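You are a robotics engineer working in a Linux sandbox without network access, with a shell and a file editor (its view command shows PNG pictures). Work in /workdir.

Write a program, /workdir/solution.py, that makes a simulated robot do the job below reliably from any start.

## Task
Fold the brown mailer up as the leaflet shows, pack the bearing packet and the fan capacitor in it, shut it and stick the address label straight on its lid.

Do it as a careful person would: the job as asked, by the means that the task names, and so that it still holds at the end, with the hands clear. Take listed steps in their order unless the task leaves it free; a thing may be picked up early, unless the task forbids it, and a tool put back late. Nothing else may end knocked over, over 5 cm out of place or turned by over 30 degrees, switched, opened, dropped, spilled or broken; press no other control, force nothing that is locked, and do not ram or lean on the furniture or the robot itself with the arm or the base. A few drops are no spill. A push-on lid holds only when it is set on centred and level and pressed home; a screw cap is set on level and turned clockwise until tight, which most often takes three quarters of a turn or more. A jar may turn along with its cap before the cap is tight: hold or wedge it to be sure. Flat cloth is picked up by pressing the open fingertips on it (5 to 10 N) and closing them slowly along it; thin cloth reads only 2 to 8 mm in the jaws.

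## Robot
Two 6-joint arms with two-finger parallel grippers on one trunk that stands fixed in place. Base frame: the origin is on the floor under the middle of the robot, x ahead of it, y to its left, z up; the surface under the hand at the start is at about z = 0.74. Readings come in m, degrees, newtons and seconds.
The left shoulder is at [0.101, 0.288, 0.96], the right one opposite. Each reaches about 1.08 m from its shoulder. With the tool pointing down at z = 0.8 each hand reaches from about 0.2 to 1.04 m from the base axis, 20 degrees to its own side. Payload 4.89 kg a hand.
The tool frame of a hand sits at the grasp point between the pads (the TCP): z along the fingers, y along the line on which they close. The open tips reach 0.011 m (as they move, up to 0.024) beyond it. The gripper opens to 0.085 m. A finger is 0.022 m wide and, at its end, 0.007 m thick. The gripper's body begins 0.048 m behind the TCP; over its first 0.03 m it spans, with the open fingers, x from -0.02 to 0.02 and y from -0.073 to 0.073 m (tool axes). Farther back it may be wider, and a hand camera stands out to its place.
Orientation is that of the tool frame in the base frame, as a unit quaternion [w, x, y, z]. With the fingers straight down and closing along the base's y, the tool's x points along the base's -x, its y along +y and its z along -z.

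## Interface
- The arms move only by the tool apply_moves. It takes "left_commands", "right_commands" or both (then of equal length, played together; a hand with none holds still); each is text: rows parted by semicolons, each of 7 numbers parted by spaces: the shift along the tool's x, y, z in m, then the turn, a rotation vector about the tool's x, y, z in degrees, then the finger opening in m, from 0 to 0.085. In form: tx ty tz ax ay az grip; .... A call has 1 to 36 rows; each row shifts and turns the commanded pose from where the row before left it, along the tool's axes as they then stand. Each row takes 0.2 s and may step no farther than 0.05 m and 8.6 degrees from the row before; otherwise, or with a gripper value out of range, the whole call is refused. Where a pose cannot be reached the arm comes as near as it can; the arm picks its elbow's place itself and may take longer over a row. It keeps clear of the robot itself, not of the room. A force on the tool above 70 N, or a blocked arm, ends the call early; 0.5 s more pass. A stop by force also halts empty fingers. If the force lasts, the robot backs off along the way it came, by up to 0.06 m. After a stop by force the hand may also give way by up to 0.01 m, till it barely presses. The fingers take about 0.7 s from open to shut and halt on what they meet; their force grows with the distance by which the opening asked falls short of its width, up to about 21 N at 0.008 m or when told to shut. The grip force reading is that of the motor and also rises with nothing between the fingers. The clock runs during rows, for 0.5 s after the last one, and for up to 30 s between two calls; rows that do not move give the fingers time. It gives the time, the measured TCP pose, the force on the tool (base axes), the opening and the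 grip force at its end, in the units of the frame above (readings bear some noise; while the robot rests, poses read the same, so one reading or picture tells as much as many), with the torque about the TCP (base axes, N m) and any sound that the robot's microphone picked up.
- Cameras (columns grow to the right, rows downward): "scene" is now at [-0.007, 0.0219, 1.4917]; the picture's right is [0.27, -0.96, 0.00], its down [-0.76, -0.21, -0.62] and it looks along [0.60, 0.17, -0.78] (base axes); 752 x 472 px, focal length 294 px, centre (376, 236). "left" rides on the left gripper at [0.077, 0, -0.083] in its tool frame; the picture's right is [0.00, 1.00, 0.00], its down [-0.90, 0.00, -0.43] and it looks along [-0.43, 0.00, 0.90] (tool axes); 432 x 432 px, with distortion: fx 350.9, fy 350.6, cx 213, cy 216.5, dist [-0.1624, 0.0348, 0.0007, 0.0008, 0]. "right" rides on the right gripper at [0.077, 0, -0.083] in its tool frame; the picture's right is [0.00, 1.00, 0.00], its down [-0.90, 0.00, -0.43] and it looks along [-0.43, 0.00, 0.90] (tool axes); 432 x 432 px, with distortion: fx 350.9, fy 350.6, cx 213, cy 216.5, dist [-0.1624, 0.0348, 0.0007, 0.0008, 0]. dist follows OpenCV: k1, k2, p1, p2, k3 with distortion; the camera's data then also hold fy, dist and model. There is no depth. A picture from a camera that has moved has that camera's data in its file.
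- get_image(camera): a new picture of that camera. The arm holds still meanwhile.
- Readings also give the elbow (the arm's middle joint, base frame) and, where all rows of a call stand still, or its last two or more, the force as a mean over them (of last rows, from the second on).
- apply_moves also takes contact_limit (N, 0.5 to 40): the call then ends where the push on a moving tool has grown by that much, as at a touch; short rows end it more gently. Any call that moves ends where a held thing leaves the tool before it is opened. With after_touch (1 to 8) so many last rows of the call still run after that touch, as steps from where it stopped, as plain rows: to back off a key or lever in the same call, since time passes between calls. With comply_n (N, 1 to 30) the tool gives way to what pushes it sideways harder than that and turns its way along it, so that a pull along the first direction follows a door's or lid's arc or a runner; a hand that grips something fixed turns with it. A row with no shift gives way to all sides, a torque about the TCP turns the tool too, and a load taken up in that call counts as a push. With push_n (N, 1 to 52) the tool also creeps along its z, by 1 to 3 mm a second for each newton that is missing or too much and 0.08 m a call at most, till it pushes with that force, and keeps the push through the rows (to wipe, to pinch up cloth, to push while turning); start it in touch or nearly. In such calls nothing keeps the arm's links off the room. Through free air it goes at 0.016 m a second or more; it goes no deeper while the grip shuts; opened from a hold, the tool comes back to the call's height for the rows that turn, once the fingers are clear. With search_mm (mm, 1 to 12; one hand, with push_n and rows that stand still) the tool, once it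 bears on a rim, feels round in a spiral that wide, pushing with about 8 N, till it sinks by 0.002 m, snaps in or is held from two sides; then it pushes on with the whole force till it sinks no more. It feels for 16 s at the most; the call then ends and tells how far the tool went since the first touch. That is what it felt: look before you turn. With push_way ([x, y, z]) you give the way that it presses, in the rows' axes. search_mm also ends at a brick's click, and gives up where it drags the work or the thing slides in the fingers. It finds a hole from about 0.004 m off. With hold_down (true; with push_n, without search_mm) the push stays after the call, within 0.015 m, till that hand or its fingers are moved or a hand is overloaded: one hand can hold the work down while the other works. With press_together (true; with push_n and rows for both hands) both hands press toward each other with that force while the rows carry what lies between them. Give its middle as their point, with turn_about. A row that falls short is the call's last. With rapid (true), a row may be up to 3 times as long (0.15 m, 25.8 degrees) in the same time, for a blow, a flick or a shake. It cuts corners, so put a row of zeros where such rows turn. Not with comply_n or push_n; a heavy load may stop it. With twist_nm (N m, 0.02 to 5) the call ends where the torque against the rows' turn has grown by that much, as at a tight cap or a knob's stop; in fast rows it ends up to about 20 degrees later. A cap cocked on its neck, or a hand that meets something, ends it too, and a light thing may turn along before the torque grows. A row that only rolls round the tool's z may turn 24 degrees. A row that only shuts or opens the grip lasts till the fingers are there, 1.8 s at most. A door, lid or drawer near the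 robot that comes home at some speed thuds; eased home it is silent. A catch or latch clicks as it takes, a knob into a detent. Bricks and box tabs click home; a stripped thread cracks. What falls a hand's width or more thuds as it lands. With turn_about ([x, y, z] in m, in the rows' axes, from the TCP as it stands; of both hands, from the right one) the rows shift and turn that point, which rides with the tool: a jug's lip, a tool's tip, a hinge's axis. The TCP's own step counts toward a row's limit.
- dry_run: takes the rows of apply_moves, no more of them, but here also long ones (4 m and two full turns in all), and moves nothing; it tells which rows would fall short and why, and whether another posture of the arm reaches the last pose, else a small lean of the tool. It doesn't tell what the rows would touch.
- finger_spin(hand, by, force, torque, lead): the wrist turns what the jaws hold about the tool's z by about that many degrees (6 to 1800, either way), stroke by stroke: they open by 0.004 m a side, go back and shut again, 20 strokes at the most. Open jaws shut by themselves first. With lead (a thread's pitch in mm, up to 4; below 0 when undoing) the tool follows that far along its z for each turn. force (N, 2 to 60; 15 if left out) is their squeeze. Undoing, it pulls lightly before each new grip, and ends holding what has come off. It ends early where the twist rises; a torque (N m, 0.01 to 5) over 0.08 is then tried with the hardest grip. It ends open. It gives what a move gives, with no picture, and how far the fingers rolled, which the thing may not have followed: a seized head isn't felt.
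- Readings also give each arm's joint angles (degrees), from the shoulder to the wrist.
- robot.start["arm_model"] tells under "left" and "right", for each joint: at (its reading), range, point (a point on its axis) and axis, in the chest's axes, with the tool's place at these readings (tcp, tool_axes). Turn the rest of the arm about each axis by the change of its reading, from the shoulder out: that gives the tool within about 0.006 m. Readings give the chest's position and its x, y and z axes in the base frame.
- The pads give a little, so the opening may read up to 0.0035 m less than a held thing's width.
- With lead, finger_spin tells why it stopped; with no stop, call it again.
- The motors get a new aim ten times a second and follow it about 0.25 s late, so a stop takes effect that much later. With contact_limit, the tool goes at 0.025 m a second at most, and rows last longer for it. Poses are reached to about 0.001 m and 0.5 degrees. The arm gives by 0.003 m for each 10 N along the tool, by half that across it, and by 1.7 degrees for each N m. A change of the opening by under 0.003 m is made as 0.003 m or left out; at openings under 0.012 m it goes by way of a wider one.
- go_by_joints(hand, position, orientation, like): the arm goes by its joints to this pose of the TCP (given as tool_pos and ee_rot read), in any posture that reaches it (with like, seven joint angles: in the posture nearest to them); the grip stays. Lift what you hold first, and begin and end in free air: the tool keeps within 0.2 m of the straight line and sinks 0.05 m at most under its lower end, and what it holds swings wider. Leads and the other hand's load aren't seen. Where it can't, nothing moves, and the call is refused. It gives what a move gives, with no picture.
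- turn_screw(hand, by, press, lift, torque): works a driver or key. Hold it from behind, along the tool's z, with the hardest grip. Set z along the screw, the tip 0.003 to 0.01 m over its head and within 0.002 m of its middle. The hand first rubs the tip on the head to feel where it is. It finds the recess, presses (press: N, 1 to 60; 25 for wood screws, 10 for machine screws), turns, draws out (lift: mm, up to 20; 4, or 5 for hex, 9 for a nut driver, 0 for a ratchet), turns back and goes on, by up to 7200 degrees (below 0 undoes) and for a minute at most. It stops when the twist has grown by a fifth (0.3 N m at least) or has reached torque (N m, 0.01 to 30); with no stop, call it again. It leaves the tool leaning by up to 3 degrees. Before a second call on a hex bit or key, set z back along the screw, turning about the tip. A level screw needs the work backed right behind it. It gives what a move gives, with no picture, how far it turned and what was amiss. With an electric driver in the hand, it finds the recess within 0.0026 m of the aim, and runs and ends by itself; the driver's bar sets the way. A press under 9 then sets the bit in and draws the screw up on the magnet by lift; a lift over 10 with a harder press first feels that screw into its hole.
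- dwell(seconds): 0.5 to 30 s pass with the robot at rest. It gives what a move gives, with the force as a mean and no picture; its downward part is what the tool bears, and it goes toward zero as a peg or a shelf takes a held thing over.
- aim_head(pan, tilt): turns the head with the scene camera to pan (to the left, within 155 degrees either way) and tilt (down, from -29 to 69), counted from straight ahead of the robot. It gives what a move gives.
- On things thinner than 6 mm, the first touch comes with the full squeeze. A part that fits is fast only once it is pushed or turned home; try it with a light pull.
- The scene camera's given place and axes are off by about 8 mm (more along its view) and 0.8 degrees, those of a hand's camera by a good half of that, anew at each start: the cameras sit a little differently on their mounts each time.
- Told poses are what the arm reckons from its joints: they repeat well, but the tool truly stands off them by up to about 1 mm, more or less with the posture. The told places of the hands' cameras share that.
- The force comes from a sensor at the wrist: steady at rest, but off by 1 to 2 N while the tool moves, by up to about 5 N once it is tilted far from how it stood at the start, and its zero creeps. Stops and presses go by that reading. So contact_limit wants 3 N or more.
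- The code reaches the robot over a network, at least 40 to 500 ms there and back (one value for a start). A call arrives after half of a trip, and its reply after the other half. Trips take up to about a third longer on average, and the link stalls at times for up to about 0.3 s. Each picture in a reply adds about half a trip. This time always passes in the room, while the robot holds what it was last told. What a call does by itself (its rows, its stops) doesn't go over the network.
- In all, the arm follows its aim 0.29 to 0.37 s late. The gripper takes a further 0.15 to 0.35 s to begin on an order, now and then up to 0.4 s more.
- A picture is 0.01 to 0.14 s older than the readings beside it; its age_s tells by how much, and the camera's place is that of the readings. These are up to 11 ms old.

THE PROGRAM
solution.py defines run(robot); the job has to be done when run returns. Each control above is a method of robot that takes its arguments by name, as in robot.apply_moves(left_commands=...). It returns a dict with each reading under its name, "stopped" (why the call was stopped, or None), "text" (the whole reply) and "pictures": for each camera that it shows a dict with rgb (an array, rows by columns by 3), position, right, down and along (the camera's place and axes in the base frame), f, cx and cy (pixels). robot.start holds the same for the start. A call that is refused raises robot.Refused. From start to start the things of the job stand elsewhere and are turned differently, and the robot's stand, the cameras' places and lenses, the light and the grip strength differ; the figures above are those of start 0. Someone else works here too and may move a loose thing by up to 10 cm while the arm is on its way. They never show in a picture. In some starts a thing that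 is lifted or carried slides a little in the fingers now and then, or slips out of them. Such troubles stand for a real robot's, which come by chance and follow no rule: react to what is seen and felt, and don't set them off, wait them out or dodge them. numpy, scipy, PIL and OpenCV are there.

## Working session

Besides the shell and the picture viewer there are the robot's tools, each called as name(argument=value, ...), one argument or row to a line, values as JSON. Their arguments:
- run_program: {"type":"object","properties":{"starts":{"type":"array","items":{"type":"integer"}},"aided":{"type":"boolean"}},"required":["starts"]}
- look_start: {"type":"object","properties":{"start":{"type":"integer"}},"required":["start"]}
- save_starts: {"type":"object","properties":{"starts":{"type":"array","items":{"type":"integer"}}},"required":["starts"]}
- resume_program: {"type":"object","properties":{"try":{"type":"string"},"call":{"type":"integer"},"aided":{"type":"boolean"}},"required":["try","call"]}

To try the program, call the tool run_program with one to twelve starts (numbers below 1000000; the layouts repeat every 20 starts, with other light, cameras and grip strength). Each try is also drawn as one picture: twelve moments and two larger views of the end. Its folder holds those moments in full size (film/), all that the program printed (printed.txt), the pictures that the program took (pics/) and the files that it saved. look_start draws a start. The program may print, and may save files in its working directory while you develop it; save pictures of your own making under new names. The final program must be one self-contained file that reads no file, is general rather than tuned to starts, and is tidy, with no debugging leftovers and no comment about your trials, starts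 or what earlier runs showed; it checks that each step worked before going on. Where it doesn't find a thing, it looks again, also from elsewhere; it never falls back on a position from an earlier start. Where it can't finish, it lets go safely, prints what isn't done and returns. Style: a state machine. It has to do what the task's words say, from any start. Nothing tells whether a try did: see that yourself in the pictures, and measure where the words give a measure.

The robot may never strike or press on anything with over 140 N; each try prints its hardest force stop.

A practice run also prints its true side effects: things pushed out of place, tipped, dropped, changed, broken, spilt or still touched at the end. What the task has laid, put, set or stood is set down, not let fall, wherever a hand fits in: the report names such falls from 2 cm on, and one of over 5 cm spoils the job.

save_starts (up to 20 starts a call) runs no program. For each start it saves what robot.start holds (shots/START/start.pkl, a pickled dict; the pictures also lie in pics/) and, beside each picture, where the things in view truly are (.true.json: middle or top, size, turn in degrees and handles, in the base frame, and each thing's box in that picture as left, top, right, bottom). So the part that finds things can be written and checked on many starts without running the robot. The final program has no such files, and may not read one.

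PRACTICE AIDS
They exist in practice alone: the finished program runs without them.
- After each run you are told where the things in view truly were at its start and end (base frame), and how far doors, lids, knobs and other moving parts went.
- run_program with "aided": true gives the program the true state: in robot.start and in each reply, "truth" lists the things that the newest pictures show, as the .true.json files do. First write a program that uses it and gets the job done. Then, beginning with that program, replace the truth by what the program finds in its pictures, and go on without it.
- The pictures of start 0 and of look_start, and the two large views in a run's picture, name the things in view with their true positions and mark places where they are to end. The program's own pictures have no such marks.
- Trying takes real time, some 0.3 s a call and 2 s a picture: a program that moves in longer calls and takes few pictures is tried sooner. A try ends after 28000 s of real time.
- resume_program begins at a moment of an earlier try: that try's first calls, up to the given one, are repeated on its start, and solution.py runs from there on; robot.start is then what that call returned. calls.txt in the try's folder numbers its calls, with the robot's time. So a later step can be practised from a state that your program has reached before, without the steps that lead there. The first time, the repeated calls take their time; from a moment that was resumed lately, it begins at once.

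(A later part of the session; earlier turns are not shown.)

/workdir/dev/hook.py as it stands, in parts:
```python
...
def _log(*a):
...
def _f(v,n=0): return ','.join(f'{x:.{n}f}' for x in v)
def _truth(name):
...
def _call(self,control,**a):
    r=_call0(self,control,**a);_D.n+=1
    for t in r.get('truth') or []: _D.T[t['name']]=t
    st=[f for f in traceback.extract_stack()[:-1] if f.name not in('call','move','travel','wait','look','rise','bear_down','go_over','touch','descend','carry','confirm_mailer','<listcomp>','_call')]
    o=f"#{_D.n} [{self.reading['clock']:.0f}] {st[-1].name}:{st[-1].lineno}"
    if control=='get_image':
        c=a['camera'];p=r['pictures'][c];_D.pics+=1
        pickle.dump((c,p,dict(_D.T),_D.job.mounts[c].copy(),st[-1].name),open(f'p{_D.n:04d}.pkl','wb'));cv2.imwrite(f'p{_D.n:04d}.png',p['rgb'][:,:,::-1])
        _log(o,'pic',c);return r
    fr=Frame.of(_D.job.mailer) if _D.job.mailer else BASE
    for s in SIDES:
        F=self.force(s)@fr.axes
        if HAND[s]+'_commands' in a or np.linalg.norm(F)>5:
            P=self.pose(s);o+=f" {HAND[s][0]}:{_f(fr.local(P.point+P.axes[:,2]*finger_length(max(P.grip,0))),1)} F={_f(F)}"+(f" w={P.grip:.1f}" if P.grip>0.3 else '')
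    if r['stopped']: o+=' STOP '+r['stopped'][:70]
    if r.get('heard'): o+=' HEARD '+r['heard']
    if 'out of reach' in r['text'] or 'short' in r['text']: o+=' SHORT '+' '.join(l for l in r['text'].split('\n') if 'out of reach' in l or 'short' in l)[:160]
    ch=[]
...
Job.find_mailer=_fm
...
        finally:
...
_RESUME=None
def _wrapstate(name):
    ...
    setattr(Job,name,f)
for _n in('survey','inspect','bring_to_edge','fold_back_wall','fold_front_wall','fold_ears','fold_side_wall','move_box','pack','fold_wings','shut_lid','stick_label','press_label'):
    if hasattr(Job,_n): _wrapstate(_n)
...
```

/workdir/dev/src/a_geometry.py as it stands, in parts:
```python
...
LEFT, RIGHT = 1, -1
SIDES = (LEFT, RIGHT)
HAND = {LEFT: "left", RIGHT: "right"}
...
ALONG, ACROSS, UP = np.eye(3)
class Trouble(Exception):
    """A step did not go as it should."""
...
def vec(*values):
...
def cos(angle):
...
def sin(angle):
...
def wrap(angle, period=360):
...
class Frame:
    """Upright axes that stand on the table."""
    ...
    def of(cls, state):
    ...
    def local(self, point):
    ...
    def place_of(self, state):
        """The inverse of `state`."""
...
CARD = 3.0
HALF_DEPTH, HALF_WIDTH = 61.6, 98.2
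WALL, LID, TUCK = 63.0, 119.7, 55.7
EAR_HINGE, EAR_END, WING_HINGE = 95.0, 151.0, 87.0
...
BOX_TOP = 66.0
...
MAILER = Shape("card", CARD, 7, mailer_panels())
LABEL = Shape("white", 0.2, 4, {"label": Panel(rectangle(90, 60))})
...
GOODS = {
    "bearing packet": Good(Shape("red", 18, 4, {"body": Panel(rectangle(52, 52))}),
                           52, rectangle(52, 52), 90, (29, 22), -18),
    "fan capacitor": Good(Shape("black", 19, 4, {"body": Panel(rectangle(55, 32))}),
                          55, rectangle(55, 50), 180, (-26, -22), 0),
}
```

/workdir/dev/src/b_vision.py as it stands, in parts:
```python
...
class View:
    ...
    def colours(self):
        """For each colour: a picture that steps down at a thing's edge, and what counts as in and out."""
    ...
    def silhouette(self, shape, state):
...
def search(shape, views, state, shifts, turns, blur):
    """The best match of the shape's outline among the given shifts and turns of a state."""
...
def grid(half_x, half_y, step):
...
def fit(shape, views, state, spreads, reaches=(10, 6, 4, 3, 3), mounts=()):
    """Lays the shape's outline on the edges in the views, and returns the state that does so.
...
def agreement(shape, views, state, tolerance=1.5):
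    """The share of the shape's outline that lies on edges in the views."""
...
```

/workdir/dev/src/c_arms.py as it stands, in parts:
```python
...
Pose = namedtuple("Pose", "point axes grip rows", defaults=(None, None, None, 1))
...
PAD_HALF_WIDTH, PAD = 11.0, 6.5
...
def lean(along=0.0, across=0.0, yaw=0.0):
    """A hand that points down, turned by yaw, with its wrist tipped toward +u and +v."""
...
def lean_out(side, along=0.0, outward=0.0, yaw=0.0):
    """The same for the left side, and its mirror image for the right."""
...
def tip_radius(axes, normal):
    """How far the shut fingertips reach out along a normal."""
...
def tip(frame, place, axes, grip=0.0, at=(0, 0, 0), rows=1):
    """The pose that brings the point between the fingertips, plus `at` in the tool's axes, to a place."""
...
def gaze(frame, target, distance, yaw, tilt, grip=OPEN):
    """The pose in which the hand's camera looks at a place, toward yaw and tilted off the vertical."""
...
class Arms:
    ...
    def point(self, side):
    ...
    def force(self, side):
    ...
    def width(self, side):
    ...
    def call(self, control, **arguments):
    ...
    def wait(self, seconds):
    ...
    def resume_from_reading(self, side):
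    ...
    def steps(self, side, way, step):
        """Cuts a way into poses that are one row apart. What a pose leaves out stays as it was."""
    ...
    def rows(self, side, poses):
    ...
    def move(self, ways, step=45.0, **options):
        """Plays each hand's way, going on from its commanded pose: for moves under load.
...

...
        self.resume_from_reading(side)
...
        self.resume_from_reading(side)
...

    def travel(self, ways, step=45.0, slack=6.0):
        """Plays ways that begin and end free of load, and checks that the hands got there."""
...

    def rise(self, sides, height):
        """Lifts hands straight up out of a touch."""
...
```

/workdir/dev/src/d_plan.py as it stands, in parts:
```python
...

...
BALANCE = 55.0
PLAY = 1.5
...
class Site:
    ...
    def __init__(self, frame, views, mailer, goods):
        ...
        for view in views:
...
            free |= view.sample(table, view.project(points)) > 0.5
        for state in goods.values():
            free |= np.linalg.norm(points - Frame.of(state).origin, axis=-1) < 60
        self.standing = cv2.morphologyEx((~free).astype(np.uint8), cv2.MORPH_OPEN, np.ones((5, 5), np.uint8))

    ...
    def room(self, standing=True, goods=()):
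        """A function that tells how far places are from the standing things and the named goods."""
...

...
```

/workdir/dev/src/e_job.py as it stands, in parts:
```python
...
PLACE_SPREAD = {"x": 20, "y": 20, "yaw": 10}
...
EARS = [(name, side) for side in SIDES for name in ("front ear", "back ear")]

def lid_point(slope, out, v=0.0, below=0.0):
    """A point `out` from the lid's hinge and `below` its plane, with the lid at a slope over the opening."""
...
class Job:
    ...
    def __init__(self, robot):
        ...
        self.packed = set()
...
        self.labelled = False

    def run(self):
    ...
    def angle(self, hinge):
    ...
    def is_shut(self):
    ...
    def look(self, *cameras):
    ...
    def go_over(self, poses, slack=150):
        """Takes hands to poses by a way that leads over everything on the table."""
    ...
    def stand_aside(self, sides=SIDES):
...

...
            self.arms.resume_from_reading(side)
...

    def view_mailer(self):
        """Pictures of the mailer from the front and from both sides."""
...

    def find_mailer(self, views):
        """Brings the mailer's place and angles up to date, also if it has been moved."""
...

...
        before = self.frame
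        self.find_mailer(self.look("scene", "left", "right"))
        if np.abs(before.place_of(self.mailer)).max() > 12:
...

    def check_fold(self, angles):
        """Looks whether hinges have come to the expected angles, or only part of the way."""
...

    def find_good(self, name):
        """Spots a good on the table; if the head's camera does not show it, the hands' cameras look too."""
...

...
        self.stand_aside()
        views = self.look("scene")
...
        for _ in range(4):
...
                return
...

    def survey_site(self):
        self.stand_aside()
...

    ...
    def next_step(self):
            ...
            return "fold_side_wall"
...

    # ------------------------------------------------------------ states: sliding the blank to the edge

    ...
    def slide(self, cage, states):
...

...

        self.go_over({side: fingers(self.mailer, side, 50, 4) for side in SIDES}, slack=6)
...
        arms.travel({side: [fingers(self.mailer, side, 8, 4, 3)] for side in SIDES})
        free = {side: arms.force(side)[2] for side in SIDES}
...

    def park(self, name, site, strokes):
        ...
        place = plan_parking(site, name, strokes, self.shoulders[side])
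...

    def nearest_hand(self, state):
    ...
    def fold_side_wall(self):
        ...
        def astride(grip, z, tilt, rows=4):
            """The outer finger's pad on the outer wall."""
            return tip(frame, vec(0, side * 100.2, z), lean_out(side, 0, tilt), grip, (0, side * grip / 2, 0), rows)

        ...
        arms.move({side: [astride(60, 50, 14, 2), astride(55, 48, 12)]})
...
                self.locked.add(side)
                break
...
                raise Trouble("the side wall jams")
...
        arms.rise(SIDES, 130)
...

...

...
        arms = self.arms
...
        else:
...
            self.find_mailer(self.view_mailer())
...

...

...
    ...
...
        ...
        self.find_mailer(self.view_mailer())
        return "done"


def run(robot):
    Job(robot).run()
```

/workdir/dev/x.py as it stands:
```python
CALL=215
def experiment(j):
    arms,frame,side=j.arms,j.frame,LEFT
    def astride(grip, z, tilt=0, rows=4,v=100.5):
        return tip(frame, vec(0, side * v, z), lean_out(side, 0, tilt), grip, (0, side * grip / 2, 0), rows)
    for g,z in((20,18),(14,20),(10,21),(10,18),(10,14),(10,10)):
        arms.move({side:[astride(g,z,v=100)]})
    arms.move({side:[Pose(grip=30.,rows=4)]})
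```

```bash
cd /workdir
python3 - <<'E'
p='dev/src/d_plan.py';s=open(p).read()
s=s.replace('''            covered = cv2.dilate(view.silhouette(MAILER, mailer), np.ones((5, 5), np.uint8)) > 0
            table = view.colours["ground"].inside | covered & view.colours["card"].inside
''','''            covered = view.silhouette(MAILER, mailer)
            near = cv2.dilate(covered, np.ones((5, 5), np.uint8)) > 0
            table = view.colours["ground"].inside | (covered > 0) | near & view.colours["card"].inside
''')
s=s.replace("cv2.MORPH_OPEN, np.ones((4, 4), np.uint8))","cv2.MORPH_OPEN, np.ones((5, 5), np.uint8))")
s+='''

def plan_station(site, label, side):
    """The place for the packed box: in easy reach, and clear of the hand that fetches the label."""
    places = grid(90, 300, 10) + (BOX_DEPTH + 90, 0)
    zone = grid(115, 150, 10) + (45, 0)
    spare = site.room()(zone + places[:, None]).min(axis=1)
    approach = site.frame.local(Frame.of(label).point(np.linspace(-200 * ALONG, 0 * ALONG, 20)))[:, :2]
    outside = np.maximum(np.abs(approach - places[:, None]) - (HALF_DEPTH, HALF_WIDTH), 0)
    from_approach = np.linalg.norm(outside, axis=-1).min(axis=1)
    x, y, _ = site.frame.point(np.column_stack([places, np.zeros(len(places))])).T
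    cost = np.hypot(2 * (x - 550), y + side * 90) + 10 * np.maximum(20 - spare, 0) + 10 * np.maximum(70 - from_approach, 0)
    return site.frame.state(*places[cost.argmin()])
'''
s=s.replace("OVERHANG_DEPTH = 25.0\n","OVERHANG_DEPTH, BOX_DEPTH = 25.0, 85.0\n")
open(p,'w').write(s)

p='dev/src/c_arms.py';s=open(p).read()
s=s.replace('''    def travel(self, ways''','''    def touch(self, side, pose, force=4.0):
        """Creeps toward a pose. Tells whether something stopped the hand on the way."""
        self.resume_from_reading(side)
        poses = self.steps(side, [pose], 1.0)[:self.ROWS_A_CALL]
        reply = self.call("apply_moves", **{f"{HAND[side]}_commands": self.rows(side, poses)}, contact_limit=force)
        self.aim[side] = poses[-1]
        self.resume_from_reading(side)
        return bool(reply["stopped"])

    def travel(self, ways''')
open(p,'w').write(s)

p='dev/src/e_job.py';s=open(p).read()

# ---- side wall
old=s[s.index("        free = arms.force(side)\n        for pose in ((50, 43, 8)"):s.index("def run(robot):")]
new='''        free = arms.force(side)[2]
        arms.heard = ""
        for way in (((50, 43, 8), (44, 38, 4)), ((36, 33, 0), (28, 30, 0)), ((24, 29, 0), (24, 22, 0), (27, 16, 0)),
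                    ((20, 18, 0), (14, 20, 0), (10, 21, 0)), ((10, 18, 0), (10, 14, 0)),
                    ((13, 22, 0), (9, 22, 0), (9, 17, 0)), ((13, 20, 0), (10, 20, 0), (10, 12, 0))):
            arms.move({side: [astride(*pose) for pose in way]})
            if arms.heard.count("click") >= 2:
                self.locked.add(side)
                break
            if abs(arms.force(side)[2] - free) > 30:
                raise Trouble("the side wall jams")
        arms.move({side: [Pose(grip=30.0, rows=4)]})
        arms.rise(SIDES, 130)
        return self.check_fold({("outer", side): 90, ("top", side): 85, ("inner", side): 95})

    # ------------------------------------------------------------ states: packing

    def move_box(self):
        """Carries the open box by its side walls: first back from the edge, and once packed to its station."""
        arms = self.arms
        if len(self.packed) < len(GOODS):
            goal = self.table.state(BOX_DEPTH, self.table.place_of(self.mailer)[1])
        else:
            self.find_label()
            goal = plan_station(self.survey_site(), self.label, self.nearest_hand(self.label))
            self.find_mailer(self.view_mailer())
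            self.stationed = True

        def on_wall(state, side, z, grip, rows=1):
            return tip(Frame.of(state), vec(-5, side * 95.3, z), lean(), grip, rows=rows)

        self.go_over({side: on_wall(self.mailer, side, 90, 34) for side in SIDES}, slack=6)
        self.confirm_mailer()
        self.descend({side: on_wall(self.mailer, side, 36, 34) for side in SIDES})
        arms.move({side: [on_wall(self.mailer, side, 36, 9, 5)._replace(grip=0.0)] for side in SIDES})
        if not all(6 < arms.width(side) < 13 for side in SIDES):
            raise Trouble("the side walls are not in the fingers")
        way = np.linspace(self.table.place_of(self.mailer), self.table.place_of(goal), 10)
        states = [(self.table.state(*place), 39) for place in way] + [(goal, 36)]
        arms.move({side: [on_wall(state, side, z, 9, 2)._replace(grip=0.0) for state, z in states] for side in SIDES})
        arms.move({side: [Pose(grip=34.0, rows=4)] for side in SIDES})
        self.mailer.update(goal)
        arms.rise(SIDES, 80)
        return "inspect"

    def pack(self):
        """Puts the next good in the box."""
        name = next(name for name in GOODS if name not in self.packed)
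        self.stand_aside()
        self.find_good(name)
        side = self.nearest_hand(self.goods[name])
        self.look_closely(side, name)
        if self.in_box(name):
            self.packed.add(name)
            return "inspect"
        self.pick(side, name)
        self.set_down(side, name, self.frame, vec(*GOODS[name].berth, CARD))
        return "pack"

    def in_box(self, name):
        return bool(np.all(np.abs(self.frame.place_of(self.goods[name])[:2]) < (HALF_DEPTH - 8, HALF_WIDTH - 16)))

    def look_closely(self, side, name):
        """Brings a good's place up to date with a hand's camera."""
        shape = GOODS[name].shape
        state = self.goods[name]
        if self.in_box(name):
            pose = gaze(self.frame, self.frame.local(Frame.of(state).origin), 330, 0, 5)
        else:
            pose = gaze(Frame(state["x"], state["y"]), 10 * UP, 300, 0, 5)
        self.go_over({side: pose})
        views = self.look(HAND[side])
        state = search(shape, views, state, grid(28, 28, 4), np.arange(0, GOODS[name].period, 10), 4)
        state = fit(shape, views, state, PLACE_SPREAD)
        if agreement(shape, views, state, 2.5) < 0.4:
            raise Trouble(f"the {name} is not where it was")
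        self.goods[name] = state

    def pick(self, side, name):
        """Grips a good across its length and lifts it a little."""
        arms, good = self.arms, GOODS[name]

        def over(z, grip, rows=1):
            state = self.goods[name]
            yaw = wrap(state["yaw"] + 90 + side * 20, good.period) - side * 20
            return tip(Frame(state["x"], state["y"], yaw), z * UP, lean(good.lean), grip, rows=rows)

        wide = good.length + 24
        self.go_over({side: over(60, wide)}, slack=6)
        views = self.look(HAND[side])
        state = fit(good.shape, views, self.goods[name], PLACE_SPREAD, (20, 12, 8, 5))
        if agreement(good.shape, views, state, 3) < 0.3:
            raise Trouble(f"the {name} is not where it was")
        self.goods[name] = state
        arms.travel({side: [over(36, wide, 2)]})
        self.descend({side: over(GRIP_HEIGHT, wide)})
        arms.move({side: [over(GRIP_HEIGHT, good.length, 5)._replace(grip=good.length - 9.0), Pose(rows=2)]})
        self.check_grip(side, name)
        self.carry(side, name, [Pose(arms.point(side) + 15 * UP, rows=3)])

    def check_grip(self, side, name):
        if abs(self.arms.width(side) - GOODS[name].length) > 6:
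            raise Trouble(f"the {name} is not in the fingers")

    def carry(self, side, name, way):
        self.arms.travel({side: way}, step=25)
        self.check_grip(side, name)

    def set_down(self, side, name, frame, place):
        """Carries a gripped good to a place and lets it go once it touches."""
        arms, good = self.arms, GOODS[name]

        def over(z, rows=1):
            return tip(frame, place + (GRIP_HEIGHT + z) * UP, lean(good.lean), good.length, rows=rows)._replace(grip=None)

        high = over(BOX_TOP + 20 if self.locked else 30)
        self.carry(side, name, [Pose(vec(*arms.point(side)[:2], high.point[2])), high._replace(rows=3)])
        self.carry(side, name, [over(14, 6)])
        arms.touch(side, over(-2))
        arms.move({side: [Pose(grip=good.length + 9.0, rows=4)]})
        self.goods[name] = frame.state(*place[:2], 90)
        arms.rise([side], 110)

    # ------------------------------------------------------------ states: shutting

    @property
    def slope(self):
        """The angle between the lid and the box's opening."""
        return 180 - self.angle("back") - self.angle("lid")

    def fold_wings(self):
        """Pinches both wings, folds them in and lowers the lid till the side walls trap them."""
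        arms, start = self.arms, self.slope

        def on_wing(side, slope, angle, grip, out=80, rows=1):
            place = lid_point(slope, out, side * (WING_HINGE + 30 * cos(angle)), 30 * sin(angle))
            return tip(self.frame, place, lean_out(side, slope - 90, 0, angle - 90), max(grip, CARD), rows=rows)._replace(grip=grip)

        wings = {side: self.angle(("wing", side)) + 3 for side in SIDES}
        self.go_over({side: on_wing(side, start, wings[side], 30, 150) for side in SIDES}, slack=6)
        arms.travel({side: [on_wing(side, start, wings[side], 30)] for side in SIDES}, step=15)
        arms.move({side: [on_wing(side, start, wings[side], 0, rows=6)] for side in SIDES})
        if not all(1.5 < arms.width(side) < 5 for side in SIDES):
            raise Trouble("the wings are not in the fingers")
        arms.move({side: [on_wing(side, max(start, 75), angle, 0) for angle in np.linspace(wings[side], 95, 19)]
                   for side in SIDES})
        arms.move({side: [on_wing(side, slope, 95 if slope > 45 else 91, 0) for slope in np.linspace(max(start, 75), 33, 13)]
                   for side in SIDES})
        arms.wait(6)
        arms.move({side: [on_wing(side, 33, 91, 14, out, 4) for out in (80, 135, 160)] for side in SIDES})
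        arms.travel({side: [tip(self.frame, vec(-80, side * 170, 200), lean_out(side, -25, 15))] for side in SIDES})
        return self.check_fold({"lid": 37, ("wing", LEFT): 87, ("wing", RIGHT): 87})

    def shut_lid(self):
        """Bends the tuck flap, guides it in behind the front wall and presses the lid home."""
        self.bend_tuck(LEFT)
        self.press_lid(RIGHT)
        return self.check_fold({"lid": 179 - self.angle("back"), "tuck": 91})

    def bend_tuck(self, side):
        """Pushes the tuck flap's edge toward the lid's hinge, with the other hand behind the box."""
        arms, frame = self.arms, self.frame
        backing = lean_out(-side, 25, 45)
        behind = vec(HALF_DEPTH + CARD / 2 + tip_radius(backing, ALONG), 0, 56)
        start, bent = self.slope, self.angle("tuck")

        def on_edge(slope, bend, gap=0.0):
            edge = lid_point(slope, LID + TUCK * cos(bend), below=TUCK * sin(bend))
            tilt = np.interp(bend, (0, 6, 22, 48, 75, 108), (0, 0, 8, 22, 36, 50))
            return tip(frame, edge, lean(slope + 7 - tilt), 40, at=(-PAD_HALF_WIDTH - gap, 0, -16))

        self.go_over({side: tip(frame, vec(-110, side * 60, 260), lean(10), 40),
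                      -side: tip(frame, vec(60, -side * 170, 200), lean_out(-side, 10, 30))})
        arms.travel({side: [on_edge(start, bent, 40), on_edge(start, bent, 10)._replace(rows=3)],
                     -side: [tip(frame, vec(110, -side * 100, 130), backing), tip(frame, behind + 15 * ALONG, backing),
                             tip(frame, behind, backing, rows=4)]})
        free = arms.force(side)
        chord = frame.axes @ vec(-cos(start), 0, sin(start))
        for gap in np.arange(7.5, -12, -1.5):
            arms.move({side: [on_edge(start, bent, gap)]})
            if (arms.force(side) - free) @ chord > (5 if bent < 20 else 2):
                break
        else:
            raise Trouble("the tuck flap's edge is not to be felt")
        path = ((48, 3), (42, 4), (37, 6), (39, 22), (41, 35), (42, 48), (42, 60), (42, 75), (41, 90), (40, 100), (39, 108))
        arms.move({side: [on_edge(slope, bend, gap * max(0, 1 - bend / 90) - 0.5) for slope, bend in path if bend > bent]},
                  step=5)
        arms.wait(3)

    def press_lid(self, side):
        """Presses the lid down while the other hand's finger, on the front wall, serves as a shoehorn."""
        arms, frame = self.arms, self.frame
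        pressing = lean_out(side, 25, 15, -90)

        def shoehorn(tilt, u=-55.0, z=61.0, rows=1):
            return tip(frame, vec(u, 0, z), lean(tilt), 40, at=(-PAD_HALF_WIDTH, 0, 0), rows=rows)

        def on_lid(slope, gap=0.0):
            normal = vec(sin(slope), 0, cos(slope))
            return tip(frame, lid_point(slope, 80, side * 40, -CARD / 2 - gap - tip_radius(pressing, normal)), pressing)

        arms.move({-side: [shoehorn(-2, z=70, rows=4), shoehorn(-2, rows=4)]})
        arms.travel({side: [tip(frame, vec(110, side * 40, 130), lean_out(side, 25, 35, -20)), on_lid(50, 25), on_lid(45)]})
        for slope, tilt in ((35, -4), (28, -8), (20, -12), (12, -12)):
            arms.move({side: [on_lid(slope)], -side: [shoehorn(tilt)]}, step=4)
            if np.linalg.norm(arms.force(side)) > 25:
                raise Trouble("the tuck flap jams")
        arms.move({-side: [shoehorn(-12, -68, 72, 4), tip(frame, vec(-110, -side * 60, 140), lean(-10), 40)]})
        arms.move({side: [on_lid(0)]}, step=3)
        arms.touch(side, on_lid(-8), 5)
        arms.wait(5)
        arms.move({side: [on_lid(8), on_lid(30)]}, step=5)

    # ------------------------------------------------------------ states: labelling

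    def stick_label(self):
        """Peels the label off its feeder by its free end, lays it on the lid and presses it on."""
        self.find_label()
        side = self.nearest_hand(self.label)
        self.peel_label(side)
        self.lay_label(side)
        self.labelled = True
        return "press_label"

    def peel_label(self, side):
        arms, frame = self.arms, Frame.of(self.label)
        axes = lean_out(side, -60, 0, -90)

        def at(u, z, grip, rows=1):
            return tip(frame, vec(u, 0, z), axes, grip, rows=rows)

        self.go_over({side: at(-90, 130, 34)}, slack=6)
        arms.travel({side: [at(-62, 75, 34, 3), at(-29, 75, 34, 8)]})
        arms.move({side: [at(-29, 75, grip, 2) for grip in (28, 22, 16, 10, 0, 0, 0)]})
        arms.move({side: [at(-29, 84, 0, 5), at(-35, 112, 0, 10), at(-60, 160, 0, 8)]})

    def lay_label(self, side):
        arms, frame = self.arms, self.frame
        axes, pressing = lean_out(side, -60, 0, -90), lean_out(-side, 15, 15, -90)

        def at(z, grip=0.0, back=0.0, rows=3):
            return tip(frame, vec(45 - np.sqrt(70 ** 2 - (z - BOX_TOP) ** 2) - back, LABEL_PLACE, z), axes, grip, rows=rows)

        def on_lid(u, z):
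            return tip(frame, vec(u, LABEL_PLACE, z + tip_radius(pressing, UP)), pressing)

        self.go_over({side: at(125), -side: gaze(frame, vec(0, LABEL_PLACE, 90), 260, side * 90, 50)})
        self.look(HAND[-side], HAND[side], "scene")
        arms.travel({side: [at(z) for z in (110, 100, 90, 80, 75)]})
        arms.travel({-side: [tip(frame, vec(40, LABEL_PLACE - side * 20, 120), pressing), on_lid(25, BOX_TOP + 8)]})
        arms.touch(-side, on_lid(25, BOX_TOP - 8))
        arms.move({side: [at(78, 8, 0, 4), at(78, 8, 12, 4), at(78, 8, 30, 6), at(100, 8, 70, 6)]})
        arms.rise([-side], 30)
        self.stand_aside([side])

    def press_label(self):
        """Dabs the label on along its length and checks how it lies."""
        arms, frame, axes = self.arms, self.frame, lean()
        self.go_over({LEFT: tip(frame, vec(30, LABEL_PLACE, 90), axes, 26)})
        for u in (30, 10, -10, -30):
            arms.travel({LEFT: [tip(frame, vec(u, LABEL_PLACE, BOX_TOP + 10), axes, 26, rows=3)]})
            arms.touch(LEFT, tip(frame, vec(u, LABEL_PLACE, BOX_TOP - 8), axes, 26), 5)
            arms.rise([LEFT], 12)
        self.find_mailer(self.view_mailer())
        return "done"


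'''
s=s.replace(old,new)
s=s.replace('''            return tip(frame, vec(0, side * 100.5, z)''','''            return tip(frame, vec(0, side * 100.2, z)''')
s=s.replace('''        return "done"

    # ------------------------------------------------------------ states: sliding''','''        if self.slope > 70 and (self.depth < BOX_DEPTH - 15 or len(self.packed) == len(GOODS) and not self.stationed):
            return "move_box"
        if len(self.packed) < len(GOODS):
            return "pack"
        if not self.is_shut():
            trapped = self.slope < 62 and min(self.angle(("wing", side)) for side in SIDES) > 75
            return "shut_lid" if trapped else "fold_wings"
        return "press_label" if self.labelled else "stick_label"

    # ------------------------------------------------------------ states: sliding''')
s=s.replace('''        self.labelled = False
''','''        self.label = None
        self.stationed = False
        self.labelled = False
''')
s=s.replace('''        before = self.frame
        self.find_mailer(self.look("scene", "left", "right"))
        if np.abs(before.place_of(self.mailer)).max() > 12:
            raise Trouble("the blank has been moved")
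''','''        self.confirm_mailer()
''')
s=s.replace('''    def check_fold(self, angles):''','''    def confirm_mailer(self):
        """A last look from where the hands are, before they go down to the mailer."""
        before = self.frame
        self.find_mailer(self.look("scene", "left", "right"))
        if np.abs(before.place_of(self.mailer)).max() > 12:
            raise Trouble("the mailer has been moved")

    def check_fold(self, angles):''')
s=s.replace('''    def survey_site(self):''','''    def find_label(self):
        """Finds the label on its feeder. Its u points away from its free end, which faces the robot."""
        self.stand_aside()
        views = self.look("scene")
        start, shifts = {**self.table.state(270), "z": LABEL_HEIGHT}, grid(260, 650, 8)
        for _ in range(4):
            guess = search(LABEL, views, start, shifts, np.arange(0, 180, 12), 6)
            shifts = shifts[np.linalg.norm(shifts + (start["x"] - guess["x"], start["y"] - guess["y"]), axis=1) > 60]
            side = self.nearest_hand(guess)
            self.go_over({side: gaze(Frame(guess["x"], guess["y"]), LABEL_HEIGHT * UP, 260, 0, 15)})
            close = self.look(HAND[side])
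            state = search(LABEL, close, guess, grid(24, 24, 3), np.arange(-18, 19, 3), 3)
            state = fit(LABEL, close, state, PLACE_SPREAD)
            if agreement(LABEL, close, state, 2.5) > 0.5:
                self.label = {**state, "yaw": wrap(state["yaw"], 180)}
                return
            views = close + self.look("scene")
        raise Trouble("the label is not to be seen")

    def survey_site(self):''')
s=s.replace('''    def view_mailer(self):''','''    def descend(self, poses):
        """Lowers open hands round something, and stops short if a fingertip comes down on it."""
        for side in poses:
            self.arms.resume_from_reading(side)
        self.arms.move({side: [pose] for side, pose in poses.items()}, step=4, contact_limit=8)

    def view_mailer(self):''')
s=s.replace('''        raise Trouble(f"park {name} at {place}")
''','''        self.look_closely(side, name)
        self.pick(side, name)
        self.set_down(side, name, Frame.of(self.table.state(*place)), np.zeros(3))
''')
s=s.replace('''EARS = [''','''GRIP_HEIGHT = 7.0
LABEL_HEIGHT, LABEL_PLACE = 70.0, -21.0
EARS = [''')
open(p,'w').write(s)
p='dev/hook.py';s=open(p).read()
s=s.replace("'stick_label','final_check'","'stick_label','press_label'")
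s=s.replace("'bear_down','go_over',","'bear_down','go_over','touch','descend','carry','confirm_mailer',")
s=s.replace('''_RESUME=None''','''def _seen(fn,get):
    f0=getattr(Job,fn)
    def f(self,*a):
        try: return f0(self,*a)
        finally:
            n,st,off=get(self,*a);t=_truth(n)
            if st: _log(f'   SEEN {fn} {n}',_f((st['x'],st['y'],st['yaw']),1),'err '+_f((st['x']-t['x'],st['y']-t['y'],wrap(st['yaw']-t['yaw']-off,90)),1) if t and fn!='pick' else '')
    setattr(Job,fn,f)
_seen('find_label',lambda j:('address label',j.label,90))
_seen('look_closely',lambda j,s,n:(n,j.goods.get(n),0))
_seen('pick',lambda j,s,n:(n,j.goods.get(n),0))
_RESUME=None''')
open(p,'w').write(s)
E
dev/mk runs/040_start4/state_0196_fold_side_wall.pk
```

```text
(no output)
```

resume_program(
  try="040_start4",
  call=196,
  aided=true,
)

```text
start 4: the program ran to its end; ended at 1341 s after 441 calls; force stops 0; side effects: none; picture: runs/042_start4/film.png
truly, at the start (base frame, m): brown mailer middle [0.741, 0.093, 0.741], turned -165.0 degrees; bearing packet middle [0.665, 0.408, 0.749], turned -1.0 degrees; brown mailer inside top [0.742, 0.089, 0.743], turned -165.0 degrees; fan capacitor middle [0.781, 0.328, 0.749], turned 121.0 degrees; address label middle [0.806, -0.261, 0.81], turned -127.0 degrees; brown mailer right lid wing middle [0.683, -0.115, 0.741], turned to 0.0 degrees (shut 90.0, open 0.0); brown mailer right back ear middle [0.647, -0.028, 0.741], turned to 0.0 degrees (shut 90.0, open 0.0); brown mailer right inner wall middle [0.548, 0.041, 0.741], turned to -0.0 degrees (shut 90.0, open 0.0); brown mailer right wall top middle [0.581, 0.05, 0.741], turned to 0.0 degrees (shut 90.0, open 0.0); brown mailer lid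 middle [0.789, -0.085, 0.741], turned to -0.0 degrees (shut 90.0, open 0.0); brown mailer right outer wall middle [0.615, 0.059, 0.741], turned to -0.0 degrees (shut 90.0, open 0.0); brown mailer tuck flap middle [0.812, -0.17, 0.741], turned to -0.0 degrees (shut 90.0, open 0.0); brown mailer back wall middle [0.765, 0.003, 0.741], turned to -0.0 degrees (shut 90.0, open 0.0); label feeder middle [0.85, -0.294, 0.792], turned -127.0 degrees; brown mailer right front ear middle [0.598, 0.149, 0.741], turned to -0.0 degrees (shut 90.0, open 0.0); brown mailer left lid wing middle [0.896, -0.057, 0.741], turned to 0.0 degrees (shut 90.0, open 0.0)
truly, at the end (base frame, m): brown mailer middle [0.552, -0.17, 0.741], turned -83.0 degrees; bearing packet middle [0.578, -0.143, 0.752], turned 8.0 degrees; brown mailer inside top [0.555, -0.169, 0.743], turned -83.0 degrees; fan capacitor middle [0.612, -0.01, 0.749], turned 90.0 degrees; address label middle [0.806, -0.261, 0.81], turned -127.0 degrees; brown mailer right lid wing middle [0.622, -0.272, 0.865], turned to 0.0 degrees (shut 90.0, open 0.0); brown mailer right wall top middle [0.563, -0.264, 0.805], turned to 81.0 degrees (shut 90.0, open 0.0); brown mailer right front ear middle [0.529, -0.268, 0.772], turned to 89.5 degrees (shut 90.0, open 0.0); brown mailer right outer wall middle [0.564, -0.267, 0.773], turned to 89.6 degrees (shut 90.0, open 0.0); brown mailer right inner wall middle [0.563, -0.26, 0.775], turned to 98.2 degrees (shut 90.0, open 0.0); brown mailer tuck flap middle [0.605, -0.163, 0.952], turned to -0.1 degrees (shut 90.0, open 0.0); brown mailer right back ear middle [0.596, -0.26, 0.771], turned to 89.6 degrees (shut 90.0, open 0.0); brown mailer lid middle [0.609, -0.162, 0.864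], turned to 1.4 degrees (shut 90.0, open 0.0); brown mailer front wall middle [0.49, -0.177, 0.773], turned to 89.4 degrees (shut 90.0, open 0.0)
truly, parts that move: brown mailer right lid wing turns from 90 (shut) to 0 (open) degrees: 0 at the start, 0 to 0.1 on the way, 0 at the end; brown mailer right back ear turns from 90 (shut) to 0 (open) degrees: 0 at the start, -29.1 to 145.7 on the way, 89.6 at the end; brown mailer right inner wall turns from 90 (shut) to 0 (open) degrees: -0 at the start, -0 to 103.1 on the way, 98.2 at the end; brown mailer right wall top turns from 90 (shut) to 0 (open) degrees: 0 at the start, 0 to 99.8 on the way, 81 at the end; brown mailer lid turns from 90 (shut) to 0 (open) degrees: -0 at the start, -0.8 to 6.5 on the way, 1.4 at the end; brown mailer right outer wall turns from 90 (shut) to 0 (open) degrees: -0 at the start, -0.2 to 90.4 on the way, 89.6 at the end; brown mailer tuck flap turns from 90 (shut) to 0 (open) degrees: -0 at the start, -0.1 to -0 on the way, -0.1 at the end; brown mailer back wall turns from 90 (shut) to 0 (open) degrees: -0 at the start, -0.5 to 148.4 on the way, 91.2 at the end
inspect: the mailer is not to be seen as expected
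inspect: the mailer is not to be seen as expected
inspect: the mailer is not to be seen as expected
inspect: the mailer is not to be seen as expected
inspect: the mailer is not to be seen as expected
inspect: the mailer is not to be seen as expected
inspect: the mailer is not to be seen as expected
inspect: the mailer is not to be seen as expected
inspect: the mailer is not to be seen as expected
inspect: the mailer is not to be seen as expected
inspect: the mailer is not to be seen as expected
inspect: the mailer is not to be seen as expected
inspect: the mailer is not to be seen as expected
inspect: the mailer is not to be seen as expected
inspect: the mailer is not to be seen as expected
inspect: the mailer is not to be seen as expected
inspect: the mailer is not to be seen as expected
inspect: the mailer is not to be seen as expected
inspect: the mailer is not to be seen as expected
inspect: the mailer is not to be seen as expected
inspect: the mailer is not to be seen as expected
inspect: the mailer is not to be seen as expected
inspect: the mailer is not to be seen as expected
inspect: the mailer is not to be seen as expected
inspect: the mailer is not to be seen as expected
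inspect: the mailer is not to be seen as expected
inspect: the mailer is not to be seen as expected
inspect: the mailer is not to be seen as expected
inspect: the mailer is not to be seen as expected
inspect: the mailer is not to be seen as expected
move_box: the left hand did not reach its place
move_box: the left hand did not reach its place
move_box: the left hand did not reach its place
move_box: the left hand did not reach its place
move_box: the left hand did not reach its place
Gave up at 'move_box'. Not done: shutting, labelling.
```

```bash
cd /workdir; dev/l 'STATE|SEEN|TROUBLE|END|STOP|HEARD|SHORT' | cut -c1-200 | head -90
```

```text
== 042_start4
STATE fold_side_wall call 196
#206 [480] fold_side_wall:1207 l:1.0,78.8,40.0 F=1,-0,1 w=42.7 r:3.4,-29.6,5.1 F=-5,-2,29 STOP stopped in row 8 (left hand): the held thing left the tool; the comman | Lt=90 Li=34
#209 [488] fold_side_wall:1207 l:0.1,88.4,23.3 F=-2,-0,-1 w=23.4 r:3.4,-29.6,5.0 F=-5,-2,29 STOP stopped in row 8 (left hand): the held thing left the tool; the comman | Lt=96 Li=64
#211 [494] fold_side_wall:1207 l:-0.4,95.5,20.8 F=-2,0,-1 w=10.5 r:3.5,-29.6,5.0 F=-4,-2,29 STOP stopped in row 12 (left hand): the held thing left the tool; the comma | Lt=78 Li=101
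#213 [498] fold_side_wall:1207 l:-0.4,95.2,14.5 F=-0,-0,2 w=10.5 r:3.6,-29.5,5.0 F=-4,-2,29 HEARD click, click | B=88 F=88 Lt=82 Li=97
   SEEN agree=0.72 depth=24.0 y=14 yaw=1.5 err 0.1,-0.9,0.5 lid=-2/1 eLF=84/90 eLB=84/90 wL=0/8
STATE fold_side_wall call 219
#230 [543] fold_side_wall:1207 l:7.4,40.0,3.6 F=-4,2,30 r:-0.6,-85.1,31.6 F=2,0,1 w=27.6 STOP stopped in row 8 (right hand): the held thing left the tool; the comma | Ri=50
#234 [554] fold_side_wall:1207 l:7.6,39.8,3.6 F=-3,1,30 r:0.5,-95.0,15.3 F=-1,2,6 w=9.5 HEARD click, click | Ri=100 Rt=80
   SEEN agree=0.74 depth=25.7 y=14 yaw=1.7 err -0.2,0.4,0.7 eLF=85/90 eLB=85/90 wL=0/8 Rt=85/80 Ri=95/99 eRF=84/90 eRB=83/90
STATE move_box call 240
   SEEN agree=0.71 depth=26.2 y=16 yaw=1.3 err 0.4,1.5,0.3 F=84/89 B=93/89 lid=-3/1 Lo=93/90 wL=0/8 Rt=85/80 Ri=95/99 eRF=87/90 eRB=87/90
STATE inspect call 249
   SEEN agree=0.79 depth=84.6 y=13 yaw=0.6 err -0.2,-0.7,0.6 eLF=85/90 eLB=86/90 wL=0/8 Rt=85/81 Ri=95/98 eRF=85/90 eRB=84/90
STATE pack call 253
   SEEN look_closely bearing packet 663.2,406.9,-1.3 err -1.8,-1.1,-0.3
   SEEN pick bearing packet 662.8,407.0,-1.1 
STATE pack call 268
   SEEN look_closely bearing packet 666.6,34.0,0.9 err -1.4,-1.0,-0.1
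STATE inspect call 272
   SEEN agree=0.77 depth=85.6 y=12 yaw=-0.1 err -0.2,-1.0,0.9 eLF=83/90 eLB=84/90 wL=0/8 Rt=85/81 Ri=95/98 eRF=84/90 eRB=84/90
STATE pack call 276
   SEEN look_closely fan capacitor 782.7,329.1,-59.3 err 1.7,1.1,-0.3
   SEEN pick fan capacitor 782.5,326.7,-59.1 
#289 [677] set_down:1320 l:-24.7,-22.2,19.9 F=1,1,1 w=56.0 STOP stopped in row 7 (left hand): the force on the tool changed by as much | capacitor@613,-10,27,90,0
STATE pack call 291
   SEEN look_closely fan capacitor 614.3,-10.7,90.4 err 2.3,-0.7,0.4
STATE inspect call 295
   SEEN agree=0.00 depth=85.6 y=12 yaw=-0.1 err 86.8,182.0,-7.1 lid=-3/1 eLF=83/90 eLB=84/90 wL=0/8 Rt=85/81 Ri=95/98 eRF=84/90 eRB=84/90
   SEEN agree=0.00 depth=85.6 y=12 yaw=-0.1 err 86.8,182.0,-7.1 lid=-3/1 eLF=83/90 eLB=84/90 wL=0/8 Rt=85/81 Ri=95/98 eRF=84/90 eRB=84/90
TROUBLE inspect the mailer is not to be seen as expected
STATE inspect call 304
   SEEN agree=0.00 depth=85.6 y=12 yaw=-0.1 err 86.8,182.0,-7.1 lid=-3/1 eLF=83/90 eLB=84/90 wL=0/8 Rt=85/81 Ri=95/98 eRF=84/90 eRB=84/90
   SEEN agree=0.00 depth=85.6 y=12 yaw=-0.1 err 86.8,182.0,-7.1 lid=-3/1 eLF=83/90 eLB=84/90 wL=0/8 Rt=85/81 Ri=95/98 eRF=84/90 eRB=84/90
TROUBLE inspect the mailer is not to be seen as expected
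STATE inspect call 313
   SEEN agree=0.00 depth=85.6 y=12 yaw=-0.1 err 86.8,182.0,-7.1 lid=-3/1 eLF=83/90 eLB=84/90 wL=0/8 Rt=85/81 Ri=95/98 eRF=84/90 eRB=84/90
   SEEN agree=0.00 depth=85.6 y=12 yaw=-0.1 err 86.8,182.0,-7.1 lid=-3/1 eLF=83/90 eLB=84/90 wL=0/8 Rt=85/81 Ri=95/98 eRF=84/90 eRB=84/90
TROUBLE inspect the mailer is not to be seen as expected
STATE inspect call 322
   SEEN agree=0.00 depth=85.6 y=12 yaw=-0.1 err 86.8,182.0,-7.1 lid=-3/1 eLF=83/90 eLB=84/90 wL=0/8 Rt=85/81 Ri=95/98 eRF=84/90 eRB=84/90
   SEEN agree=0.00 depth=85.6 y=12 yaw=-0.1 err 86.8,182.0,-7.1 lid=-3/1 eLF=83/90 eLB=84/90 wL=0/8 Rt=85/81 Ri=95/98 eRF=84/90 eRB=84/90
TROUBLE inspect the mailer is not to be seen as expected
STATE inspect call 331
   SEEN agree=0.00 depth=85.6 y=12 yaw=-0.1 err 86.8,182.0,-7.1 lid=-3/1 eLF=83/90 eLB=84/90 wL=0/8 Rt=85/81 Ri=95/98 eRF=84/90 eRB=84/90
   SEEN agree=0.00 depth=85.6 y=12 yaw=-0.1 err 86.8,182.0,-7.1 lid=-3/1 eLF=83/90 eLB=84/90 wL=0/8 Rt=85/81 Ri=95/98 eRF=84/90 eRB=84/90
TROUBLE inspect the mailer is not to be seen as expected
STATE inspect call 340
   SEEN agree=0.00 depth=85.6 y=12 yaw=-0.1 err 86.8,182.0,-7.1 lid=-3/1 eLF=83/90 eLB=84/90 wL=0/8 Rt=85/81 Ri=95/98 eRF=84/90 eRB=84/90
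   SEEN agree=0.00 depth=85.6 y=12 yaw=-0.1 err 86.8,182.0,-7.1 lid=-3/1 eLF=83/90 eLB=84/90 wL=0/8 Rt=85/81 Ri=95/98 eRF=84/90 eRB=84/90
TROUBLE inspect the mailer is not to be seen as expected
STATE inspect call 349
   SEEN agree=0.00 depth=85.6 y=12 yaw=-0.1 err 86.8,182.0,-7.1 lid=-3/1 eLF=83/90 eLB=84/90 wL=0/8 Rt=85/81 Ri=95/98 eRF=84/90 eRB=84/90
   SEEN agree=0.00 depth=85.6 y=12 yaw=-0.1 err 86.8,182.0,-7.1 lid=-3/1 eLF=83/90 eLB=84/90 wL=0/8 Rt=85/81 Ri=95/98 eRF=84/90 eRB=84/90
TROUBLE inspect the mailer is not to be seen as expected
STATE inspect call 358
   SEEN agree=0.00 depth=85.6 y=12 yaw=-0.1 err 86.8,182.0,-7.1 lid=-3/1 eLF=83/90 eLB=84/90 wL=0/8 Rt=85/81 Ri=95/98 eRF=84/90 eRB=84/90
   SEEN agree=0.00 depth=85.6 y=12 yaw=-0.1 err 86.8,182.0,-7.1 lid=-3/1 eLF=83/90 eLB=84/90 wL=0/8 Rt=85/81 Ri=95/98 eRF=84/90 eRB=84/90
TROUBLE inspect the mailer is not to be seen as expected
STATE inspect call 367
   SEEN agree=0.00 depth=85.6 y=12 yaw=-0.1 err 86.8,182.0,-7.1 lid=-3/1 eLF=83/90 eLB=84/90 wL=0/8 Rt=85/81 Ri=95/98 eRF=84/90 eRB=84/90
   SEEN agree=0.00 depth=85.6 y=12 yaw=-0.1 err 86.8,182.0,-7.1 lid=-3/1 eLF=83/90 eLB=84/90 wL=0/8 Rt=85/81 Ri=95/98 eRF=84/90 eRB=84/90
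TROUBLE inspect the mailer is not to be seen as expected
STATE inspect call 376
   SEEN agree=0.00 depth=85.6 y=12 yaw=-0.1 err 86.8,182.0,-7.1 lid=-3/1 eLF=83/90 eLB=84/90 wL=0/8 Rt=85/81 Ri=95/98 eRF=84/90 eRB=84/90
   SEEN agree=0.00 depth=85.6 y=12 yaw=-0.1 err 86.8,182.0,-7.1 lid=-3/1 eLF=83/90 eLB=84/90 wL=0/8 Rt=85/81 Ri=95/98 eRF=84/90 eRB=84/90
TROUBLE inspect the mailer is not to be seen as expected
STATE inspect call 385
   SEEN agree=0.00 depth=85.6 y=12 yaw=-0.1 err 86.8,182.0,-7.1 lid=-3/1 eLF=83/90 eLB=84/90 wL=0/8 Rt=85/81 Ri=95/98 eRF=84/90 eRB=84/90
   SEEN agree=0.00 depth=85.6 y=12 yaw=-0.1 err 86.8,182.0,-7.1 lid=-3/1 eLF=83/90 eLB=84/90 wL=0/8 Rt=85/81 Ri=95/98 eRF=84/90 eRB=84/90
TROUBLE inspect the mailer is not to be seen as expected
STATE inspect call 394
   SEEN agree=0.00 depth=85.6 y=12 yaw=-0.1 err 86.8,182.0,-7.1 lid=-3/1 eLF=83/90 eLB=84/90 wL=0/8 Rt=85/81 Ri=95/98 eRF=84/90 eRB=84/90
   SEEN agree=0.00 depth=85.6 y=12 yaw=-0.1 err 86.8,182.0,-7.1 lid=-3/1 eLF=83/90 eLB=84/90 wL=0/8 Rt=85/81 Ri=95/98 eRF=84/90 eRB=84/90
TROUBLE inspect the mailer is not to be seen as expected
STATE inspect call 403
   SEEN agree=0.00 depth=85.6 y=12 yaw=-0.1 err 86.8,182.0,-7.1 lid=-3/1 eLF=83/90 eLB=84/90 wL=0/8 Rt=85/81 Ri=95/98 eRF=84/90 eRB=84/90
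   SEEN agree=0.00 depth=85.6 y=12 yaw=-0.1 err 86.8,182.0,-7.1 lid=-3/1 eLF=83/90 eLB=84/90 wL=0/8 Rt=85/81 Ri=95/98 eRF=84/90 eRB=84/90
TROUBLE inspect the mailer is not to be seen as expected
STATE inspect call 412
   SEEN agree=0.00 depth=85.6 y=12 yaw=-0.1 err 86.8,182.0,-7.1 lid=-3/1 eLF=83/90 eLB=84/90 wL=0/8 Rt=85/81 Ri=95/98 eRF=84/90 eRB=84/90
   SEEN agree=0.00 depth=85.6 y=12 yaw=-0.1 err 86.8,182.0,-7.1 lid=-3/1 eLF=83/90 eLB=84/90 wL=0/8 Rt=85/81 Ri=95/98 eRF=84/90 eRB=84/90
TROUBLE inspect the mailer is not to be seen as expected
STATE inspect call 421
   SEEN agree=0.00 depth=85.6 y=12 yaw=-0.1 err 86.8,182.0,-7.1 lid=-3/1 eLF=83/90 eLB=84/90 wL=0/8 Rt=85/81 Ri=95/98 eRF=84/90 eRB=84/90
   SEEN agree=0.00 depth=85.6 y=12 yaw=-0.1 err 86.8,182.0,-7.1 lid=-3/1 eLF=83/90 eLB=84/90 wL=0/8 Rt=85/81 Ri=95/98 eRF=84/90 eRB=84/90
TROUBLE inspect the mailer is not to be seen as expected
STATE inspect call 430
   SEEN agree=0.00 depth=85.6 y=12 yaw=-0.1 err 86.8,182.0,-7.1 lid=-3/1 eLF=83/90 eLB=84/90 wL=0/8 Rt=85/81 Ri=95/98 eRF=84/90 eRB=84/90
```

```bash
cd /workdir; awk '/STATE pack call 253/,/STATE inspect call 304/' runs/042_start4/log.txt | grep -v 'SEEN' | cut -c1-190; python3 dev/m.py 042_start4 0.8 4 p0284 p0282 p0293 p0295 p0297 p0298
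```

```text
STATE pack call 253
#254 [599] stand_aside:839 l:-152.1,508.4,291.3 F=-1,-0,-0 w=85.0 r:-162.9,-532.2,288.3 F=0,1,0 w=85.0
#255 [599] find_good:887 pic scene
#256 [602] look_closely:1272 l:44.5,393.4,194.5 F=-0,0,-1 w=85.0
#257 [602] look_closely:1273 pic left
#258 [606] pick:1290 l:29.8,393.8,59.5 F=-0,-0,1 w=76.3
#259 [606] pick:1291 pic left
#260 [608] pick:1296 l:29.7,393.0,36.8 F=-1,0,1 w=76.3
#261 [611] pick:1297 l:29.1,392.8,6.9 F=-0,0,2 w=76.3
#262 [614] pick:1298 l:29.0,393.0,6.6 F=-0,0,1 w=52.2 | packet@664,406,13,-1,0
#263 [615] pick:1300 l:29.0,392.7,21.8 F=-0,-0,-0 w=52.2 | packet@664,406,28,-1,0
#264 [620] set_down:1318 l:29.5,23.3,95.9 F=-1,-0,-0 w=52.2 | packet@668,36,102,1,0
#265 [622] set_down:1319 l:29.5,21.4,23.8 F=-0,-0,-0 w=52.2 | packet@668,35,30,1,0
#266 [626] set_down:1320 l:29.6,21.3,9.1 F=0,0,1 w=52.2 | packet@668,35,15,1,1
#267 [629] set_down:1321 l:28.9,21.3,10.9 F=0,0,2 w=61.2 | packet@668,35,12,1,0
#268 [631] set_down:1323 l:28.6,22.2,120.4 F=-1,-0,1 w=61.2
STATE pack call 268
#269 [635] stand_aside:839 l:-154.1,508.2,288.4 F=-1,0,1 w=85.0 r:-162.9,-532.1,289.7 F=-0,-0,0 w=85.0
#270 [635] find_good:887 pic scene
#271 [640] look_closely:1272 l:44.5,23.7,214.4 F=-1,1,-1 w=85.0
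#272 [640] look_closely:1273 pic left
STATE inspect call 272
#273 [645] view_mailer:849 l:14.6,169.9,313.4 F=-0,-1,0 w=85.0 r:14.0,-168.5,310.7 F=-0,-0,1 w=85.0
#274 [645] view_mailer:850 pic scene
#275 [645] view_mailer:850 pic left
#276 [645] view_mailer:850 pic right
STATE pack call 276
#277 [651] stand_aside:839 l:-159.7,507.7,289.5 F=-1,-1,0 w=85.0 r:-158.9,-531.7,291.3 F=-0,0,0 w=85.0
#278 [651] find_good:887 pic scene
#279 [654] look_closely:1272 l:159.0,316.4,193.0 F=-1,1,-2 w=85.0
#280 [654] look_closely:1273 pic left
#281 [659] pick:1290 l:143.7,317.1,60.9 F=-1,1,-0 w=79.1
#282 [659] pick:1291 pic left
#283 [661] pick:1296 l:143.5,315.2,36.0 F=-1,1,1 w=79.1
#284 [664] pick:1297 l:143.7,315.1,7.1 F=-0,-1,-0 w=79.1
#285 [666] pick:1298 l:143.4,315.1,7.1 F=-0,1,-1 w=56.0 | capacitor@782,326,14,121,0
#286 [668] pick:1300 l:143.8,315.1,22.0 F=-1,0,-1 w=56.0 | capacitor@782,326,29,121,0
#287 [672] set_down:1318 l:-24.7,-22.6,96.4 F=-0,1,-0 w=56.0 | lid=2 B=90 F=89 mailer@554,-169,2,-84,1 packet@581,-143,12,7,1 capacitor@613,-11,103,90,0
#288 [674] set_down:1319 l:-25.9,-22.3,24.0 F=0,-0,-0 w=56.0 | wL=10 packet@579,-143,13,7,2 capacitor@612,-10,31,90,0
#289 [677] set_down:1320 l:-24.7,-22.2,19.9 F=1,1,1 w=56.0 STOP stopped in row 7 (left hand): the force on the tool changed by as much | capacitor@613,-10,27,90,0
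#290 [679] set_down:1321 l:-26.0,-21.9,22.1 F=-2,0,0 w=64.8 | mailer@552,-170,2,-83,2 capacitor@612,-10,9,90,0
#291 [681] set_down:1323 l:-26.0,-22.1,132.3 F=-0,0,0 w=64.8 | wL=8 mailer@552,-170,1,-83,0 packet@578,-143,12,8,0
STATE pack call 291
#292 [686] stand_aside:839 l:-160.4,506.4,291.6 F=-1,-0,0 w=85.0 r:-158.1,-532.2,290.3 F=-1,0,1 w=85.0
#293 [686] find_good:887 pic scene
#294 [690] look_closely:1272 l:-20.4,-27.8,215.1 F=-1,-1,-2 w=85.0
#295 [690] look_closely:1273 pic left
STATE inspect call 295
#296 [695] view_mailer:849 l:14.4,169.7,313.3 F=-1,-0,0 w=85.0 r:12.7,-168.3,314.2 F=-0,-1,1 w=85.0
#297 [695] view_mailer:850 pic scene
#298 [695] view_mailer:850 pic left
#299 [695] view_mailer:850 pic right
#300 [702] stand_aside:839 l:-159.6,507.7,290.1 F=-1,0,-1 w=85.0 r:-157.2,-532.6,289.2 F=-0,0,1 w=85.0
#301 [702] inspect:962 pic scene
TROUBLE inspect the mailer is not to be seen as expected
#302 [704] loosen:804 l:-159.5,507.7,290.1 F=-0,0,-0 w=85.0 r:-157.1,-532.4,289.2 F=-0,0,1 w=85.0
#303 [706] loosen:805 l:-159.6,507.1,319.6 F=-1,-0,0 w=85.0 r:-157.6,-532.3,319.6 F=-1,-1,0 w=85.0
#304 [707] stand_aside:839 l:-159.0,507.8,290.2 F=-1,-1,-0 w=85.0 r:-157.9,-532.7,289.7 F=-1,-0,1 w=85.0
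STATE inspect call 304Traceback (most recent call last):
  File "/workdir/dev/m.py", line 3, in <module>
    run=sorted(glob.glob(f'/workdir/runs/{sys.argv[1]}_*'))[0] if sys.argv[1]!='last' else sorted(glob.glob('/workdir/runs/*'))[-1]
        ~~~~~~~~~~~~~~~~~~~~~~~~~~~~~~~~~~~~~~~~~~~~~~~~~~~^^^
IndexError: list index out of range
```

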